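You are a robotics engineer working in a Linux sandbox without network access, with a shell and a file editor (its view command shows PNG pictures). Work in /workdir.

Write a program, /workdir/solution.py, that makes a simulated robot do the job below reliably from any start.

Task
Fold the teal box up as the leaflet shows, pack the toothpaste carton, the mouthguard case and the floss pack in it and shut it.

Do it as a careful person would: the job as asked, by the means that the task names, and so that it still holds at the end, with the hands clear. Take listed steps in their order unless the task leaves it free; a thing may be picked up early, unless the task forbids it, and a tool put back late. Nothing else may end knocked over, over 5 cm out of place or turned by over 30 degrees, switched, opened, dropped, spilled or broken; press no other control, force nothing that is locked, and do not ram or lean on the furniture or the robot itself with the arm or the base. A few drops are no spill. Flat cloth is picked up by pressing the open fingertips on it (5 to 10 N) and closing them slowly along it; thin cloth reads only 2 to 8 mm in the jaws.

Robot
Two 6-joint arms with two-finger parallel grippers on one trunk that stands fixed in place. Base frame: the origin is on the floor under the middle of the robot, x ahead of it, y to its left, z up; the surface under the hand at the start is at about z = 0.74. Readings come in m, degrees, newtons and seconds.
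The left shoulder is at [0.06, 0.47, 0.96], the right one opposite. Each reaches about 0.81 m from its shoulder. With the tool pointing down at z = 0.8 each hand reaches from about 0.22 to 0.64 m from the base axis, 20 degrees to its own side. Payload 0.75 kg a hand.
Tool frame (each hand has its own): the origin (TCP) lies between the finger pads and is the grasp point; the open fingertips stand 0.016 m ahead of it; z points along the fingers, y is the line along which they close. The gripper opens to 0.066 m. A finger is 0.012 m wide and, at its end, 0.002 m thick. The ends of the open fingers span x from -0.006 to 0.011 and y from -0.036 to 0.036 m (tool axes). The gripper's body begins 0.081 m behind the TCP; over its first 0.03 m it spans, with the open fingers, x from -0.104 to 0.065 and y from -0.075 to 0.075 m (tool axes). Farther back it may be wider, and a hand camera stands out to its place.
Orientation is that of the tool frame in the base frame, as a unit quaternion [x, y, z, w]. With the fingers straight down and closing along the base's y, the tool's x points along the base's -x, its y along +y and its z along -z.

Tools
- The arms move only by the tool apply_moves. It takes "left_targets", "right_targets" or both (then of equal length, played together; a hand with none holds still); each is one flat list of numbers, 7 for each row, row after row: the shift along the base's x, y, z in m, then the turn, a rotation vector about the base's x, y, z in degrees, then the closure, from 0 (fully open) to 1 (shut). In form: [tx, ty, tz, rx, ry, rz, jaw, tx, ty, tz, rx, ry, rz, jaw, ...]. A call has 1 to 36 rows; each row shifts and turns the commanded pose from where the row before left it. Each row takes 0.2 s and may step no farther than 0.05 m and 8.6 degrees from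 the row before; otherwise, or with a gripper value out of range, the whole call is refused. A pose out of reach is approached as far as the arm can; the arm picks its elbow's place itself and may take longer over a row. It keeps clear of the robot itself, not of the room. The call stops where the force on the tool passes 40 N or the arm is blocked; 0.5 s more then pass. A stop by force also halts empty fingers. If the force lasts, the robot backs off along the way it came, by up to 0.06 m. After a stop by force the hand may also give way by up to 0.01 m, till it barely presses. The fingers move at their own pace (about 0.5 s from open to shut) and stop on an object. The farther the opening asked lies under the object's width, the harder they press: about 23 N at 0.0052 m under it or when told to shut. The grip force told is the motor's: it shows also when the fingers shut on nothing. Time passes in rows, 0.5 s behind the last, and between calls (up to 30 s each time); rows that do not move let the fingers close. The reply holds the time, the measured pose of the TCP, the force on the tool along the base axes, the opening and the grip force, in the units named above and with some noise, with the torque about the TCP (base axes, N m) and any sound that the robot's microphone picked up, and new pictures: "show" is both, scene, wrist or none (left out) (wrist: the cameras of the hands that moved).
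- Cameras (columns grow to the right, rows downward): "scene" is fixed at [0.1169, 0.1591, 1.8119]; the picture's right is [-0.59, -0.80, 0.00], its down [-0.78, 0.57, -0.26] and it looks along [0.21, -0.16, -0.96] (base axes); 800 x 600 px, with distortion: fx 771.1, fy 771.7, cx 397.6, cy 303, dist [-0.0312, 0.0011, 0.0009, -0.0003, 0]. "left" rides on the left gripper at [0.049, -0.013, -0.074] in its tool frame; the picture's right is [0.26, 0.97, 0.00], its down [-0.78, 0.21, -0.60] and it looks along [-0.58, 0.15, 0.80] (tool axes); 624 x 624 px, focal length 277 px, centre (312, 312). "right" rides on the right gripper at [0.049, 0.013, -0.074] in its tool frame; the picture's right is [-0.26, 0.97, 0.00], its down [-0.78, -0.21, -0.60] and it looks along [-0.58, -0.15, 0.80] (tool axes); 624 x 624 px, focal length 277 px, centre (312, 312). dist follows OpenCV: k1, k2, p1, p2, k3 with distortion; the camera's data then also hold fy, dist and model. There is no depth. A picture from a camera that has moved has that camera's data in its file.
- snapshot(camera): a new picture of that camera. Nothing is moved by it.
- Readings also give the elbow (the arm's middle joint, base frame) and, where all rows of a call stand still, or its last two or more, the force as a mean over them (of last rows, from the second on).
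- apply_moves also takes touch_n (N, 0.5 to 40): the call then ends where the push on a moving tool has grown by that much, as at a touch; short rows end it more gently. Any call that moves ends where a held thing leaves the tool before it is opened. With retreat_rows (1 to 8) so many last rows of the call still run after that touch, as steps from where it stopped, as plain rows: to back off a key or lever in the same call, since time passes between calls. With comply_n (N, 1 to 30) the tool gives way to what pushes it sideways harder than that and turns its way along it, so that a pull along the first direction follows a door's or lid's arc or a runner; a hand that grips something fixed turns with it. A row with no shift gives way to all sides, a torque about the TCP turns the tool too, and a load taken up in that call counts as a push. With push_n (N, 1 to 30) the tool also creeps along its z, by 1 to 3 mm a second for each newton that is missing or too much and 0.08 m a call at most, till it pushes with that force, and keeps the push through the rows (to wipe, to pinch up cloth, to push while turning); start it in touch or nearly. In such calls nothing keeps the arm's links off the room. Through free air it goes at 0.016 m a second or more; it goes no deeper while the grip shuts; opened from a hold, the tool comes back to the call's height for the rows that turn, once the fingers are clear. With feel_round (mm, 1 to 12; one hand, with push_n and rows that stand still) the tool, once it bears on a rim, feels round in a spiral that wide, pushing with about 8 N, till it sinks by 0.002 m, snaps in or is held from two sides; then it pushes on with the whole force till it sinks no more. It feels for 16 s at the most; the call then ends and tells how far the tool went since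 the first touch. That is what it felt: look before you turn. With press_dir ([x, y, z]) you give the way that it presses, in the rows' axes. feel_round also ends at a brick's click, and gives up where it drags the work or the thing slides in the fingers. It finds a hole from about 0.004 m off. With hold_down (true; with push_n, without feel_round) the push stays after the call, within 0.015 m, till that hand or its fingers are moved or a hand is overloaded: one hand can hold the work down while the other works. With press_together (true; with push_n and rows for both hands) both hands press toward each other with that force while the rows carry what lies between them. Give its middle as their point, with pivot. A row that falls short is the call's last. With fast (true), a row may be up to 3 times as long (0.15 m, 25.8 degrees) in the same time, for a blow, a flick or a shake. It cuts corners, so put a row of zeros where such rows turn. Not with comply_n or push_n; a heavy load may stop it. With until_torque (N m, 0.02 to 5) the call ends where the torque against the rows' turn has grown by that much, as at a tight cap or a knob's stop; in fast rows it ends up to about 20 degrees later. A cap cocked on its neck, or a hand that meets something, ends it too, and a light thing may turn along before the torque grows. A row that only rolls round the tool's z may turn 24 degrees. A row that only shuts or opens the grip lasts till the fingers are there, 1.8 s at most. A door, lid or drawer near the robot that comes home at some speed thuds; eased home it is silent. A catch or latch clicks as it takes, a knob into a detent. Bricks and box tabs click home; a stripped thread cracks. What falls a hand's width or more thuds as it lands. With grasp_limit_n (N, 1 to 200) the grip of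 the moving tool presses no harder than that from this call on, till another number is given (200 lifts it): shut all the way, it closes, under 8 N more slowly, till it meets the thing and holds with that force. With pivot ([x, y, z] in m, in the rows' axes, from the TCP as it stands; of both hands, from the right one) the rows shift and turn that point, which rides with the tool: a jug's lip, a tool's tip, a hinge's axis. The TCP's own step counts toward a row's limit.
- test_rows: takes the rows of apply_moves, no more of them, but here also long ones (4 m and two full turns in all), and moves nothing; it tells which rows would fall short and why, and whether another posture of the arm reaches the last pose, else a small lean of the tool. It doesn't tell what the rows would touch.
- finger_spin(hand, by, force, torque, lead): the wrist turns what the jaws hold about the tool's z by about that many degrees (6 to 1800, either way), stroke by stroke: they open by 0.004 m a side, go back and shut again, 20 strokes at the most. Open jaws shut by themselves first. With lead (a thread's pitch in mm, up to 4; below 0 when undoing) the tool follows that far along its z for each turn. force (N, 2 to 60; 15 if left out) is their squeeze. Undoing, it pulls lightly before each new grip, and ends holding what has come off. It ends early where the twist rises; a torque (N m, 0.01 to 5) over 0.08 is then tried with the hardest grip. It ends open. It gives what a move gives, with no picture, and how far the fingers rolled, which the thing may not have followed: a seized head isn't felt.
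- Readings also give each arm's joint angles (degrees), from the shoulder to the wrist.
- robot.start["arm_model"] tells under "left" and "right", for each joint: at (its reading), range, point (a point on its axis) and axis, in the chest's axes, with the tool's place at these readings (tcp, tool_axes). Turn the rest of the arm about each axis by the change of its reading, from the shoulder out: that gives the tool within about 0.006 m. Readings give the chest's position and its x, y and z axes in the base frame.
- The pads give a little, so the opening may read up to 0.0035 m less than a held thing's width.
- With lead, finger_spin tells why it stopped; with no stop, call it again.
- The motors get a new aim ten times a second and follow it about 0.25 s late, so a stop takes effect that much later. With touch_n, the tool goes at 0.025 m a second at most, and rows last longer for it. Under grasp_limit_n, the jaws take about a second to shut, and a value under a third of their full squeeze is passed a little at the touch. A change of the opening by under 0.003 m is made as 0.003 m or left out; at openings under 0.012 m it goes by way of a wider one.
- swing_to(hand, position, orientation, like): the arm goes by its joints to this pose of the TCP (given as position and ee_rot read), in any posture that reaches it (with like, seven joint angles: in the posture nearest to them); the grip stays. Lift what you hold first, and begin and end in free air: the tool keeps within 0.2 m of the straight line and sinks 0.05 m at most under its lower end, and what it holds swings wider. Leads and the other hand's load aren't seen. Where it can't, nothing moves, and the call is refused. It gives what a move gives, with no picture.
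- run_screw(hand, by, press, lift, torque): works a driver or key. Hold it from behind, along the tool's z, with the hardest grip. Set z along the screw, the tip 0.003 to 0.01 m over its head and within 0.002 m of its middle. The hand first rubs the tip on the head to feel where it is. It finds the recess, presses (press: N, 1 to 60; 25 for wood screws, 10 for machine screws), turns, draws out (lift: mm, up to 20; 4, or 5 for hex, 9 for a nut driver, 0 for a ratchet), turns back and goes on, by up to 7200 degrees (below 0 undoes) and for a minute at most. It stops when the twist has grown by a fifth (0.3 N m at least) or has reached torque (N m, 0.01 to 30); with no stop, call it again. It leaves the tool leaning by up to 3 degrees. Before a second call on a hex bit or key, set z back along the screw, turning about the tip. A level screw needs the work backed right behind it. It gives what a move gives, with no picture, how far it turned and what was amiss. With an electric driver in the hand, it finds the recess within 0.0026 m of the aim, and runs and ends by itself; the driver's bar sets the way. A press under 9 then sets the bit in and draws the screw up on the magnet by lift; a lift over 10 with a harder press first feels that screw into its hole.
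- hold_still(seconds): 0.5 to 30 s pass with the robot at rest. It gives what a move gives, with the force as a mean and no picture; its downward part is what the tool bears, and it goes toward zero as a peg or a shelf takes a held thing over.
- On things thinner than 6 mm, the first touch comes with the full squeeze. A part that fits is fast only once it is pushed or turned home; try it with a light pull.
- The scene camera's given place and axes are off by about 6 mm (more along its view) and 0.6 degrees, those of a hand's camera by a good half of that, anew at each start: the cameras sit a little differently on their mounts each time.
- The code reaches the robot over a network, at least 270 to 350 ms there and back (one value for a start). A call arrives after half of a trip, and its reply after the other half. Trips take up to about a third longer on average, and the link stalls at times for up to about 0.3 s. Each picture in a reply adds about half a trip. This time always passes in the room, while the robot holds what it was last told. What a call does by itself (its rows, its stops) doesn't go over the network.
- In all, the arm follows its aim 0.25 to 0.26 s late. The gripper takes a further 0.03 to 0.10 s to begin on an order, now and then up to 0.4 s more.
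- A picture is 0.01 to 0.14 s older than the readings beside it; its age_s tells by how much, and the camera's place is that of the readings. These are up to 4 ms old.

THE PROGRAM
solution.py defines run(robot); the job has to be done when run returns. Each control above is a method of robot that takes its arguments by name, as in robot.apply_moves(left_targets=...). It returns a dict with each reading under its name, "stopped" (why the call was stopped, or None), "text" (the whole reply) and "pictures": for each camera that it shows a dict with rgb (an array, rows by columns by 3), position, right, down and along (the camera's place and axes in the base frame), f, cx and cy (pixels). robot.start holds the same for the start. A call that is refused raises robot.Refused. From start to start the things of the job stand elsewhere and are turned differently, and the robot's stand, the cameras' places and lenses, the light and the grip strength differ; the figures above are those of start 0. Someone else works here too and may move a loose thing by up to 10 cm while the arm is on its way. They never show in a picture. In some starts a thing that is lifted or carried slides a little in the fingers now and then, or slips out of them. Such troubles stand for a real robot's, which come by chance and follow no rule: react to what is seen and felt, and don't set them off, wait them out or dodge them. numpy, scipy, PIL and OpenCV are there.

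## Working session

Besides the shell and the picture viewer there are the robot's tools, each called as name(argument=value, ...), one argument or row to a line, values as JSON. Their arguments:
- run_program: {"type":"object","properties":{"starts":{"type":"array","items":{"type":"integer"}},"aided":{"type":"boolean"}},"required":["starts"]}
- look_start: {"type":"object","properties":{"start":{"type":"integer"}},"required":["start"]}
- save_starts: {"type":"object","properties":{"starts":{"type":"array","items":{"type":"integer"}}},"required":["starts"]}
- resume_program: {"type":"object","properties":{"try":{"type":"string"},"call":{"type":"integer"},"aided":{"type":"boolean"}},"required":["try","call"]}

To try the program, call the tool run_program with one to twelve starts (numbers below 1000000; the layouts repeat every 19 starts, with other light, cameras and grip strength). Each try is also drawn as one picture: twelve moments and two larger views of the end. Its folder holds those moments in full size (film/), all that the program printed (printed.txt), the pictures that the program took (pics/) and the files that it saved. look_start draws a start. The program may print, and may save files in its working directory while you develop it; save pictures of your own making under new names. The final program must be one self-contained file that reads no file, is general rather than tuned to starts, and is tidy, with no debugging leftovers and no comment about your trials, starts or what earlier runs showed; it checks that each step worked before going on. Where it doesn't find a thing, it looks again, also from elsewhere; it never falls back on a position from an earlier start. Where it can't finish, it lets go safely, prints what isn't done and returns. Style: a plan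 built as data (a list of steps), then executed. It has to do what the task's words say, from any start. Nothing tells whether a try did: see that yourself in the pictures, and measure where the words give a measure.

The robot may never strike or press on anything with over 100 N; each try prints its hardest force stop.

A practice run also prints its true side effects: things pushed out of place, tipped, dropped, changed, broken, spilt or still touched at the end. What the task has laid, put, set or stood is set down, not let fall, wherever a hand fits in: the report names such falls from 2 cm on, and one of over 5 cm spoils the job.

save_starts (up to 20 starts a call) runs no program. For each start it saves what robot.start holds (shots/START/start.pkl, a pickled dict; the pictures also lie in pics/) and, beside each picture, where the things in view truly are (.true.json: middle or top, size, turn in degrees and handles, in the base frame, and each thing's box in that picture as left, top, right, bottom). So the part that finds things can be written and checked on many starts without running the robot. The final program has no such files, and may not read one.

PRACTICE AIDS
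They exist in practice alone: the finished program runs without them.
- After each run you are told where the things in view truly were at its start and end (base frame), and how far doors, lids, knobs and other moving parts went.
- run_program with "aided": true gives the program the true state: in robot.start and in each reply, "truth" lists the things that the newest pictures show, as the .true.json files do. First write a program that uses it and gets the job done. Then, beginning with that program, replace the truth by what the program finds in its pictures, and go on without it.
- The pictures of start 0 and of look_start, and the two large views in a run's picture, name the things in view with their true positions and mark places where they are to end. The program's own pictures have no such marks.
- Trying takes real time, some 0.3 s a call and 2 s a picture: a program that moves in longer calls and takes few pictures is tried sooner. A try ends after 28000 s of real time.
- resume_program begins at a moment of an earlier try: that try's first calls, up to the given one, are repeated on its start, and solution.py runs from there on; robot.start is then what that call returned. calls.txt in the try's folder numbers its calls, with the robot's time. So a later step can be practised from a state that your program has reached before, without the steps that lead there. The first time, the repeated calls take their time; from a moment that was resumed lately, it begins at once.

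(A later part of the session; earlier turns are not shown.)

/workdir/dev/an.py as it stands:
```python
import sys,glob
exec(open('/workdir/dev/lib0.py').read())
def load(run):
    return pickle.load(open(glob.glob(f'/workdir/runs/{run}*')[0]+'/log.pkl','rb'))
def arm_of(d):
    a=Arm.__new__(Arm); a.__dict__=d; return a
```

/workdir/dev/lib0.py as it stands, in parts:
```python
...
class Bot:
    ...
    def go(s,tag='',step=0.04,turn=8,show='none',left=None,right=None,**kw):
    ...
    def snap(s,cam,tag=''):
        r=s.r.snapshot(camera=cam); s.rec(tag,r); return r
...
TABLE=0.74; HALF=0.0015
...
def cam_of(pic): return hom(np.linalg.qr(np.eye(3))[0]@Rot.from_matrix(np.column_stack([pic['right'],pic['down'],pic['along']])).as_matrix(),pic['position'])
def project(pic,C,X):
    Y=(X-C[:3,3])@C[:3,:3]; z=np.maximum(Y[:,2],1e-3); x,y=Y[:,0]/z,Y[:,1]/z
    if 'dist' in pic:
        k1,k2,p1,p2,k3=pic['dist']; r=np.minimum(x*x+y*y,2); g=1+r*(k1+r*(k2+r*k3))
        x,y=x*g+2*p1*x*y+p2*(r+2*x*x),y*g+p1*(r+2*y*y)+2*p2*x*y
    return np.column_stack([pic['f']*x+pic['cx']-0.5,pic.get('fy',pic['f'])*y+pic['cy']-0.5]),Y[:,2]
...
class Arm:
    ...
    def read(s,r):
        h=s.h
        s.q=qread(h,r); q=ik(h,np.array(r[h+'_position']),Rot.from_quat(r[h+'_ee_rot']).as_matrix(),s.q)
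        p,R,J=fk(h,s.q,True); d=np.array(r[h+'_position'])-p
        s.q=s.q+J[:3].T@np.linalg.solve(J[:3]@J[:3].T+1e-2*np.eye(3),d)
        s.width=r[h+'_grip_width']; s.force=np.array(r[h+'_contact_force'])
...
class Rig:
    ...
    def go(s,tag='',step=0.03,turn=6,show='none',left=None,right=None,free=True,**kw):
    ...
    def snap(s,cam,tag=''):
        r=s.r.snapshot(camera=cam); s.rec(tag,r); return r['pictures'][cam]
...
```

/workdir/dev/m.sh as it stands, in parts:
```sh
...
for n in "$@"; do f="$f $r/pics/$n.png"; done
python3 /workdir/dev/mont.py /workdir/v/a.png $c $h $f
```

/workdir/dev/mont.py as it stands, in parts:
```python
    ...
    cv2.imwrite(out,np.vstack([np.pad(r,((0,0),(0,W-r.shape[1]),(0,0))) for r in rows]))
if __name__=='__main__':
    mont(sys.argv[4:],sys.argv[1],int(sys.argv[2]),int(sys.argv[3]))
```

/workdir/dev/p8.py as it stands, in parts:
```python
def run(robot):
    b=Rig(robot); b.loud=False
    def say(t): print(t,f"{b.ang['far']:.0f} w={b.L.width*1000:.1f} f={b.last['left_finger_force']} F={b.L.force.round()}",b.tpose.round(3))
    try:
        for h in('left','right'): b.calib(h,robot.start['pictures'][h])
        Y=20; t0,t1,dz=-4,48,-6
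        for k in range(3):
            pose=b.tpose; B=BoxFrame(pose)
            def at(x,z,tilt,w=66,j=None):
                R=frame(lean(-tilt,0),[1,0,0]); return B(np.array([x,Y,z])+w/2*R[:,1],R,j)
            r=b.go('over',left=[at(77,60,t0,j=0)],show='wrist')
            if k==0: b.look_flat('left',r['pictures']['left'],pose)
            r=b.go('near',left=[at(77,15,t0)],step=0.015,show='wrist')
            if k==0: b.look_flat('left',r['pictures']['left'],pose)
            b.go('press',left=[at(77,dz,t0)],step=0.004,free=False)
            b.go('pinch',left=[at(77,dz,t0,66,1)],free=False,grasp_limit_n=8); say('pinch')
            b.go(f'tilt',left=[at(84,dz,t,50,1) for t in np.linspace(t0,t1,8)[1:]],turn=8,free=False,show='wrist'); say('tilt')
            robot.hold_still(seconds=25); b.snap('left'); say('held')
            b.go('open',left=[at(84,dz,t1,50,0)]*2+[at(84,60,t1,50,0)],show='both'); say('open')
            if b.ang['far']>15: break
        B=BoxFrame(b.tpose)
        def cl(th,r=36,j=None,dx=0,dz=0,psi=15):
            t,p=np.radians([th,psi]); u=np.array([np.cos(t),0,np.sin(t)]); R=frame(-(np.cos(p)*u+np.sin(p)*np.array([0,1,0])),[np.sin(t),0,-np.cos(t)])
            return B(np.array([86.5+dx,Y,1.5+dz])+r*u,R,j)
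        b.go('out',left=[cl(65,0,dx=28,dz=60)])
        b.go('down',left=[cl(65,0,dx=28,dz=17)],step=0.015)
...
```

run_program(
  starts=[17],
  aided=true,
)

```text
start 17: the program ran to its end; ended at 86 s after 24 calls; force stops 0; side effects: none; picture: runs/015_start17/film.png
truly, at the start (base frame, m): teal box middle [0.3, 0.05, 0.741], turned 7.0 degrees; toothpaste carton middle [0.227, -0.228, 0.753], turned 95.0 degrees; teal box inside top [0.3, 0.051, 0.743], turned 7.0 degrees; mouthguard case middle [0.385, -0.273, 0.752], turned -102.0 degrees; floss pack middle [0.417, -0.183, 0.75], turned -33.0 degrees; teal box right side middle [0.412, 0.064, 0.741], turned to -0.0 degrees (shut 90.0, open 0.0); teal box front wall middle [0.313, -0.053, 0.741], turned to -0.0 degrees (shut 90.0, open 0.0); teal box right front ear middle [0.425, -0.038, 0.741], turned to -0.0 degrees (shut 90.0, open 0.0); teal box back wall middle [0.287, 0.152, 0.741], turned to -0.0 degrees (shut 90.0, open 0.0); teal box right back ear middle [0.399, 0.166, 0.741], turned to 0.0 degrees (shut 90.0, open 0.0); teal box wall top middle [0.317, -0.082, 0.741], turned to -0.0 degrees (shut 90.0, open 0.0); teal box left side middle [0.188, 0.035, 0.741], turned to -0.0 degrees (shut 90.0, open 0.0); teal box inner wall middle [0.321, -0.112, 0.741], turned to -0.0 degrees (shut 90.0, open 0.0); teal box left front ear middle [0.201, -0.066, 0.741], turned to -0.0 degrees (shut 90.0, open 0.0); teal box left back ear middle [0.175, 0.137, 0.741], turned to 0.0 degrees (shut 90.0, open 0.0); teal box lid middle [0.275, 0.249, 0.741], turned to 0.0 degrees (shut 90.0, open 0.0)
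truly, at the end (base frame, m): teal box middle [0.277, 0.025, 0.742], turned 8.0 degrees; toothpaste carton middle [0.227, -0.232, 0.753], turned 94.0 degrees; teal box inside top [0.277, 0.027, 0.743], turned 8.0 degrees; mouthguard case middle [0.385, -0.273, 0.752], turned -102.0 degrees; floss pack middle [0.417, -0.183, 0.75], turned -33.0 degrees; teal box right side middle [0.371, 0.038, 0.767], turned to 72.9 degrees (shut 90.0, open 0.0); teal box right back ear middle [0.357, 0.14, 0.767], turned to -0.9 degrees (shut 90.0, open 0.0); teal box back wall middle [0.263, 0.128, 0.742], turned to -0.0 degrees (shut 90.0, open 0.0); teal box right front ear middle [0.385, -0.063, 0.767], turned to -0.9 degrees (shut 90.0, open 0.0); teal box front wall middle [0.291, -0.077, 0.741], turned to 0.0 degrees (shut 90.0, open 0.0); teal box right lid wing middle [0.35, 0.242, 0.742], turned to 0.0 degrees (shut 90.0, open 0.0); teal box lid middle [0.249, 0.225, 0.741], turned to 0.0 degrees (shut 90.0, open 0.0); teal box wall top middle [0.295, -0.107, 0.742], turned to 0.0 degrees (shut 90.0, open 0.0); teal box left side middle [0.165, 0.01, 0.742], turned to 0.2 degrees (shut 90.0, open 0.0); teal box inner wall middle [0.299, -0.136, 0.742], turned to 0.0 degrees (shut 90.0, open 0.0); teal box left front ear middle [0.179, -0.092, 0.742], turned to 0.0 degrees (shut 90.0, open 0.0)
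truly, parts that move: teal box right side turns from 90 (shut) to 0 (open) degrees: -0 at the start, -0 to 137.2 on the way, 72.9 at the end; teal box front wall turns from 90 (shut) to 0 (open) degrees: -0 at the start, -0 to -0 on the way, 0 at the end; teal box right front ear turns from 90 (shut) to 0 (open) degrees: -0 at the start, -1.6 to -0 on the way, -0.9 at the end; teal box back wall turns from 90 (shut) to 0 (open) degrees: -0 at the start, -0 to -0 on the way, -0 at the end; teal box right back ear turns from 90 (shut) to 0 (open) degrees: 0 at the start, -1.6 to 0 on the way, -0.9 at the end; teal box wall top turns from 90 (shut) to 0 (open) degrees: -0 at the start, -0 to -0 on the way, 0 at the end; teal box left side turns from 90 (shut) to 0 (open) degrees: -0 at the start, -0 to 0.2 on the way, 0.2 at the end; teal box inner wall turns from 90 (shut) to 0 (open) degrees: -0 at the start, -0 to -0 on the way, 0 at the end
mount left [-2.   1.   3.8] 0.99
mount right [ 1.2  2.5 -1.7] 1.0
pinch 0 w=48.8 f=6.3 F=[ 7. -3. 21.] [0.303 0.05  0.122]
tilt 51 w=48.3 f=7.0 F=[-2.  8. 19.] [0.303 0.047 0.122]
held 52 w=48.3 f=7.0 F=[-2.  8. 19.] [0.303 0.047 0.122]
open 27 w=66.0 f=0.1 F=[  7. -11.  -8.] [0.299 0.049 0.122]
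in 27 w=66.0 f=0.2 F=[18. -9. -4.] [0.299 0.049 0.122]
close 51 w=4.8 f=21.8 F=[12. -9. -2.] [0.284 0.048 0.087]
90 80 w=3.6 f=22.2 F=[ 7. -7.  4.] [0.288 0.044 0.087]
open 41 w=65.6 f=0.1 F=[-16.  11.   4.] [0.273 0.043 0.087]
110 104 w=2.9 f=21.1 F=[ 3. -5.  2.] [0.293 0.035 0.105]
open 55 w=66.0 f=0.0 F=[-11.   9.   2.] [0.277 0.035 0.087]
125 124 w=2.0 f=22.5 F=[-1.  1. 11.] [0.296 0.03  0.122]
open 65 w=66.0 f=0.2 F=[-9.  9.  3.] [0.277 0.028 0.105]
140 137 w=2.0 f=21.9 F=[ 3. -2.  8.] [0.294 0.028 0.14 ]
open 73 w=66.0 f=0.1 F=[-1.  1. -8.] [0.277 0.025 0.14 ]
up 73 w=66.0 f=0.0 F=[ 7. -8. -6.] [0.277 0.025 0.14 ]
```

```bash
cd /workdir/dev; python3 - <<'E'
s=open('p8.py').read()
s=s.replace("robot.hold_still(seconds=25); b.snap('left'); say('held')","")
a=s.index("        cur=65"); e=s.index("    finally")
s=s[:a]+"""        cur=65
        for th,n,sec in((125,0,0),(125,1,5),(125,1,10),(125,1,30),(125,2,30),(125,4,30),(125,8,30)):
            b.go(f'to{th}',left=[cl(t,30) for t in np.linspace(cur,th,6)[1:]],free=False,show='wrist'); say(f'{th} {n*sec}s')
            for i in range(n): robot.hold_still(seconds=sec)
            cur=th-30
            b.go('open',left=[cl(th,30,j=0)]*2+[cl(th-15,30),cl(cur,30),cl(cur-15,30)],free=False,show='wrist'); say('open')
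            if n<8: b.go('close',left=[cl(cur,30,j=1)],free=False)
        b.go('up',left=[cl(cur,100)],show='both'); say('up')
        for i in range(2):
            robot.hold_still(seconds=30); b.snap('left'); say('wait')
"""+s[e:]
open('p9.py','w').write(s)
E
cat lib0.py p9.py > ../solution.py
```

```text
(no output)
```

run_program(
  starts=[17],
  aided=true,
)

```text
start 17: the program ran to its end; ended at 628 s after 52 calls; force stops 0; side effects: none; picture: runs/016_start17/film.png
truly, at the start (base frame, m): teal box middle [0.3, 0.05, 0.741], turned 7.0 degrees; toothpaste carton middle [0.227, -0.228, 0.753], turned 95.0 degrees; teal box inside top [0.3, 0.051, 0.743], turned 7.0 degrees; mouthguard case middle [0.385, -0.273, 0.752], turned -102.0 degrees; floss pack middle [0.417, -0.183, 0.75], turned -33.0 degrees; teal box right side middle [0.412, 0.064, 0.741], turned to -0.0 degrees (shut 90.0, open 0.0); teal box front wall middle [0.313, -0.053, 0.741], turned to -0.0 degrees (shut 90.0, open 0.0); teal box right front ear middle [0.425, -0.038, 0.741], turned to -0.0 degrees (shut 90.0, open 0.0); teal box back wall middle [0.287, 0.152, 0.741], turned to -0.0 degrees (shut 90.0, open 0.0); teal box right back ear middle [0.399, 0.166, 0.741], turned to 0.0 degrees (shut 90.0, open 0.0); teal box wall top middle [0.317, -0.082, 0.741], turned to -0.0 degrees (shut 90.0, open 0.0); teal box left side middle [0.188, 0.035, 0.741], turned to -0.0 degrees (shut 90.0, open 0.0); teal box inner wall middle [0.321, -0.112, 0.741], turned to -0.0 degrees (shut 90.0, open 0.0); teal box left front ear middle [0.201, -0.066, 0.741], turned to -0.0 degrees (shut 90.0, open 0.0); teal box left back ear middle [0.175, 0.137, 0.741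], turned to 0.0 degrees (shut 90.0, open 0.0); teal box lid middle [0.275, 0.249, 0.741], turned to 0.0 degrees (shut 90.0, open 0.0)
truly, at the end (base frame, m): teal box middle [0.283, 0.029, 0.742], turned 7.0 degrees; toothpaste carton middle [0.227, -0.228, 0.753], turned 95.0 degrees; teal box inside top [0.283, 0.031, 0.743], turned 7.0 degrees; mouthguard case middle [0.385, -0.273, 0.752], turned -102.0 degrees; floss pack middle [0.417, -0.183, 0.75], turned -33.0 degrees; teal box right side middle [0.376, 0.041, 0.767], turned to 74.2 degrees (shut 90.0, open 0.0); teal box right back ear middle [0.363, 0.143, 0.767], turned to 0.0 degrees (shut 90.0, open 0.0); teal box back wall middle [0.27, 0.132, 0.742], turned to 0.0 degrees (shut 90.0, open 0.0); teal box right front ear middle [0.389, -0.06, 0.767], turned to -0.0 degrees (shut 90.0, open 0.0); teal box front wall middle [0.296, -0.073, 0.742], turned to 0.0 degrees (shut 90.0, open 0.0); teal box right lid wing middle [0.359, 0.245, 0.742], turned to 0.2 degrees (shut 90.0, open 0.0); teal box lid middle [0.258, 0.229, 0.741], turned to -0.0 degrees (shut 90.0, open 0.0); teal box wall top middle [0.3, -0.103, 0.742], turned to -0.0 degrees (shut 90.0, open 0.0); teal box left side middle [0.171, 0.015, 0.742], turned to 0.4 degrees (shut 90.0, open 0.0); teal box inner wall middle [0.304, -0.132, 0.742], turned to 0.0 degrees (shut 90.0, open 0.0); leaflet middle [0.631, -0.005, 0.873], turned -101.0 degrees
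truly, parts that move: teal box right side turns from 90 (shut) to 0 (open) degrees: -0 at the start, -0 to 125.5 on the way, 74.2 at the end; teal box front wall turns from 90 (shut) to 0 (open) degrees: -0 at the start, -0 to 0.1 on the way, 0 at the end; teal box right front ear turns from 90 (shut) to 0 (open) degrees: -0 at the start, -0 to -0 on the way, -0 at the end; teal box back wall turns from 90 (shut) to 0 (open) degrees: -0 at the start, -0.1 to 0.2 on the way, 0 at the end; teal box right back ear turns from 90 (shut) to 0 (open) degrees: 0 at the start, 0 to 0 on the way, 0 at the end; teal box wall top turns from 90 (shut) to 0 (open) degrees: -0 at the start, -0 to -0 on the way, -0 at the end; teal box left side turns from 90 (shut) to 0 (open) degrees: -0 at the start, -0 to 0.5 on the way, 0.4 at the end; teal box inner wall turns from 90 (shut) to 0 (open) degrees: -0 at the start, -0 to -0 on the way, 0 at the end
mount left [-2.   1.   3.8] 0.99
mount right [ 1.2  2.5 -1.7] 1.0
pinch -0 w=50.7 f=6.4 F=[-5. 10. 16.] [0.304 0.05  0.122]
tilt 51 w=49.3 f=6.9 F=[-0.  2. 18.] [0.303 0.048 0.14 ]
open 22 w=66.0 f=0.0 F=[  7. -12.  -8.] [0.299 0.051 0.122]
in 22 w=66.0 f=0.1 F=[ 18. -12.  -5.] [0.299 0.051 0.122]
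close 44 w=6.1 f=22.0 F=[ 15. -10.  -2.] [0.277 0.051 0.07 ]
125 0s 125 w=2.0 f=21.6 F=[-2. -1. 14.] [0.298 0.04  0.122]
open 65 w=66.0 f=0.1 F=[-11.  10.   3.] [0.274 0.039 0.087]
125 5s 124 w=2.0 f=22.1 F=[ 1. -0.  8.] [0.296 0.035 0.14 ]
open 73 w=66.0 f=0.1 F=[-11.   9.   3.] [0.285 0.033 0.14 ]
125 10s 123 w=2.0 f=21.9 F=[1. 0. 4.] [0.289 0.032 0.122]
open 73 w=65.6 f=0.0 F=[-11.  10.   4.] [0.275 0.032 0.122]
125 30s 124 w=2.0 f=21.8 F=[ 2. -1.  6.] [0.294 0.033 0.122]
open 74 w=66.0 f=0.0 F=[-11.  10.   3.] [0.282 0.032 0.122]
125 60s 123 w=2.0 f=22.2 F=[ 2. -2.  4.] [0.291 0.031 0.122]
open 74 w=66.0 f=0.0 F=[-11.   9.   4.] [0.277 0.031 0.122]
125 120s 123 w=2.0 f=21.6 F=[ 3. -1.  4.] [0.29  0.03  0.122]
open 74 w=66.0 f=0.1 F=[-12.   9.   3.] [0.277 0.03  0.122]
125 240s 124 w=2.0 f=22.0 F=[ 1. -1.  7.] [0.295 0.03  0.122]
open 74 w=66.0 f=0.0 F=[-11.  10.   3.] [0.283 0.029 0.122]
up 74 w=66.0 f=0.0 F=[ 11. -11.  -4.] [0.283 0.029 0.122]
wait 74 w=66.0 f=0.0 F=[ 11. -11.  -4.] [0.283 0.029 0.122]
wait 74 w=66.0 f=0.0 F=[ 11. -11.  -4.] [0.283 0.029 0.122]
```

```bash
cd /workdir; cat > dev/top.py <<'E'
exec(open('/workdir/dev/an.py').read())
def topview(pic,S=0.004,x0=0.0,x1=0.9,y0=-0.65,y1=0.8,z=TABLE,C=None):
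    xs=np.arange(x1,x0,-S); ys=np.arange(y1,y0,-S); X,Y=np.meshgrid(xs,ys,indexing='ij')
    u,d=project(pic,cam_of(pic) if C is None else C,np.column_stack([X.ravel(),Y.ravel(),np.full(X.size,z)]))
    im=cv2.remap(pic['rgb'][...,::-1].copy(),u[:,0].reshape(X.shape).astype('f4'),u[:,1].reshape(X.shape).astype('f4'),cv2.INTER_LINEAR)
    px=lambda x,y:(int((y1-y)/S),int((x1-x)/S))
    for x in np.arange(0.2,0.81,0.2):
        for y in np.arange(-0.6,0.81,0.2): cv2.circle(im,px(x,y),2,(0,0,255) if abs(y)>0.01 else (0,255,255),-1)
    return im,px
if __name__=='__main__':
    ims=[]
    for k in range(19):
        s=pickle.load(open(f'/workdir/shots/{k}/start.pkl','rb')); im,px=topview(s['pictures']['scene'])
        cv2.putText(im,str(k),(3,14),0,0.5,(0,255,255),1); ims.append(im)
    ims.append(ims[0]*0)
    cv2.imwrite('/workdir/v/a.png',np.vstack([np.hstack(ims[i:i+4]) for i in range(0,20,4)]))
E
python3 dev/top.py
```

```text
(no output)
```

View /workdir/v/a.png

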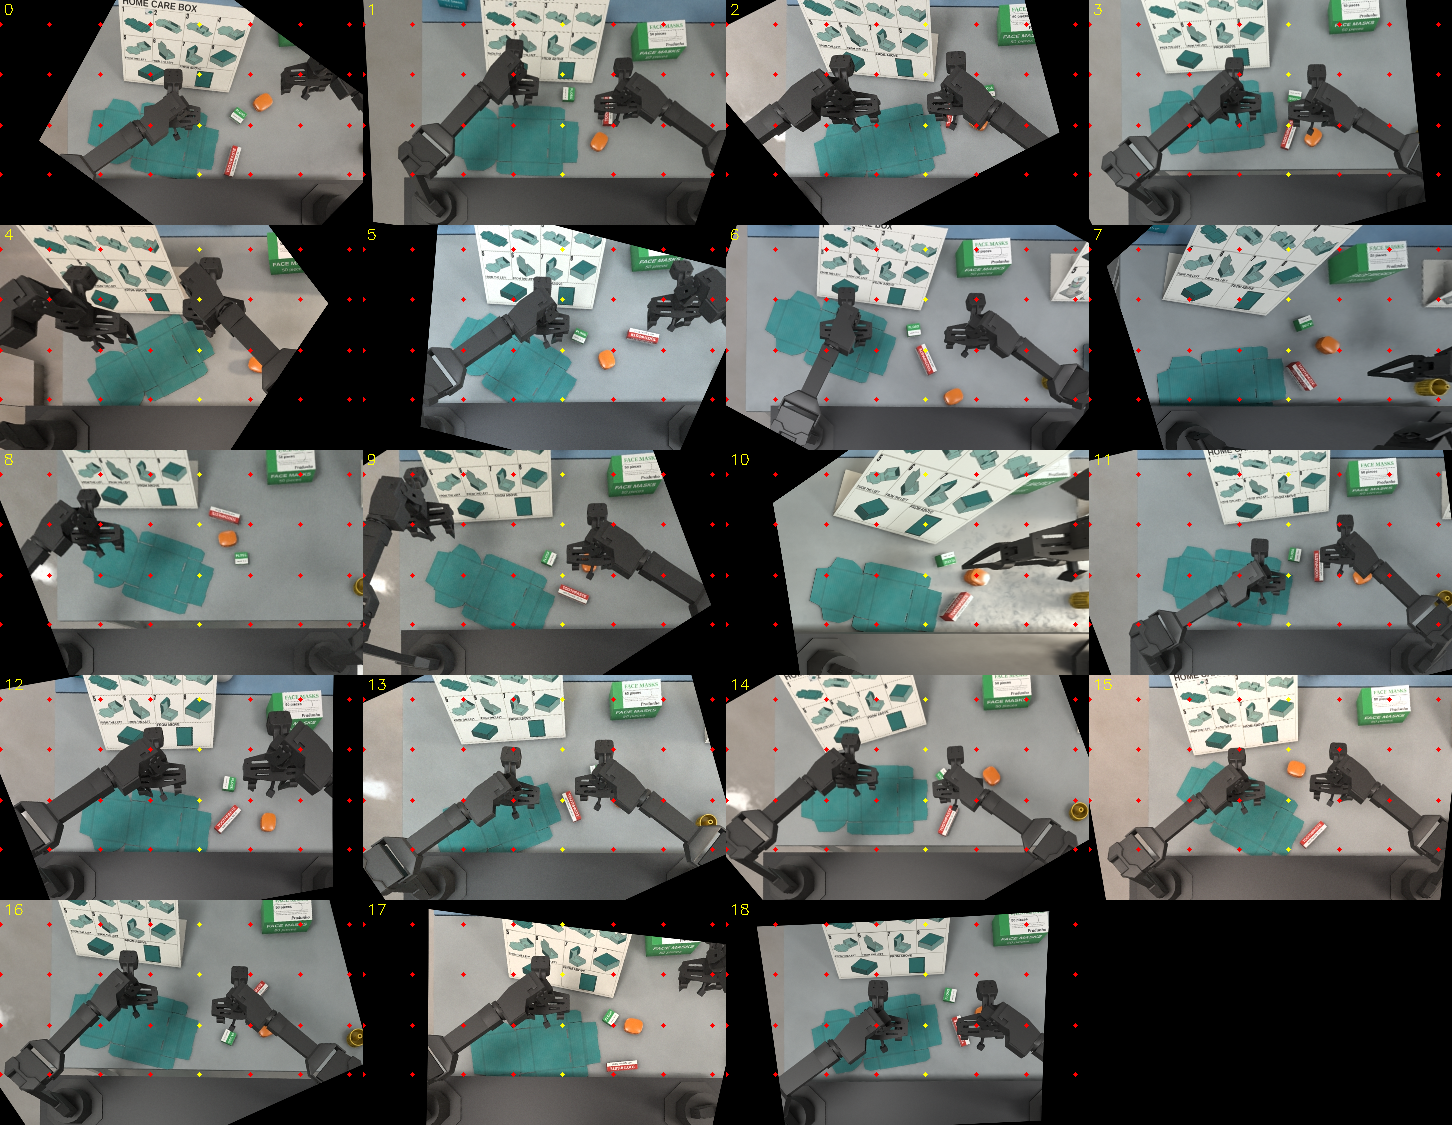

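```bash
cd /workdir; python3 - <<'E'
exec(open('/workdir/dev/an.py').read())
ims=[]
for k,c in((17,'left'),(3,'left'),(10,'scene')):
    s=pickle.load(open(f'/workdir/shots/{k}/start.pkl','rb')); pic=s['pictures'][c]
    im=pic['rgb'][...,::-1].copy(); C=cam_of(pic); print(C[:3,3])
    for x,z,col in((0.2,0.74,(0,255,0)),(0.18,0.80,(0,0,255)),(0.18,0.83,(255,0,0)),(0.2,0.83,(0,255,255))):
        u,d=project(pic,C,np.array([[x,y,z] for y in np.arange(-0.6,0.6,0.02)]))
        for v in u[d>0.02]: cv2.circle(im,tuple(np.int32(v)),1,col,-1)
    ims.append(cv2.resize(im,(int(im.shape[1]*480/im.shape[0]),480)))
cv2.imwrite('v/a.png',np.hstack(ims))
E
```

```text
[0.301  0.0379 1.0641]
[0.263  0.1533 1.1261]
[0.2403 0.8157 1.3827]
```

View /workdir/v/a.png

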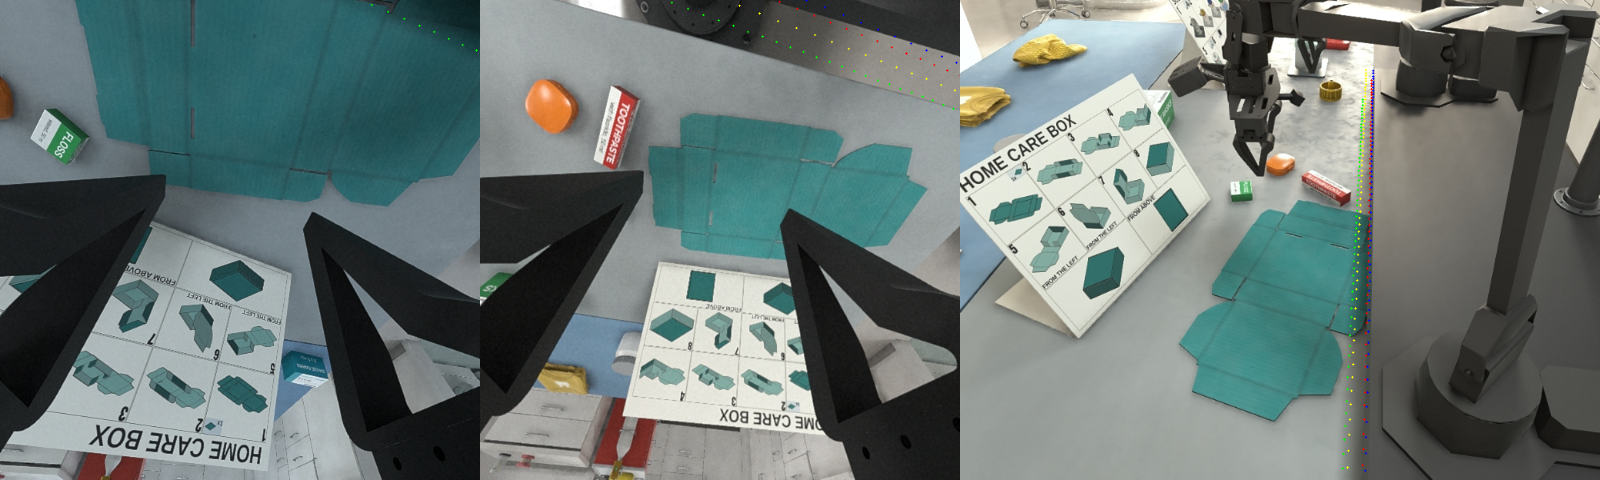

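View /workdir/runs/016_start17/film.png

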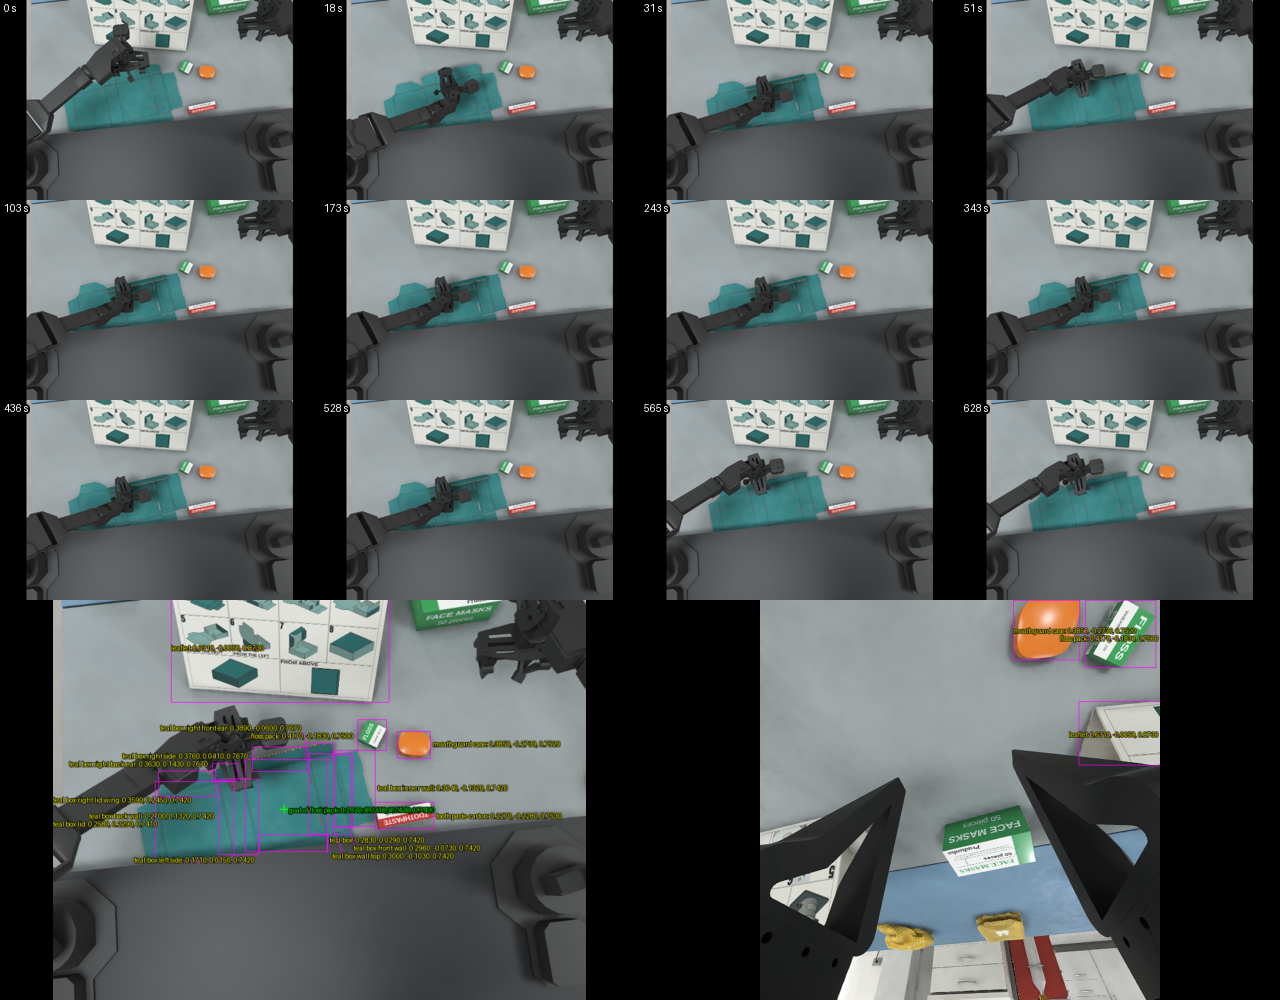

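```bash
cd /workdir; python3 - <<'E'
exec(open('/workdir/dev/an.py').read())
L=load('016')
r=[r for t,r,A in L if t=='up'][0]
a=r['pictures']['left']['rgb'][...,::-1]; s=r['pictures']['scene']['rgb'][...,::-1]
r2=[r for t,r,A in L if t=='to125'][0]
cv2.imwrite('v/a.png',np.hstack([a,r2['pictures']['left']['rgb'][...,::-1],cv2.resize(s[150:400,280:440],(400,624),interpolation=cv2.INTER_CUBIC)]))
E
```

```text
(no output)
```

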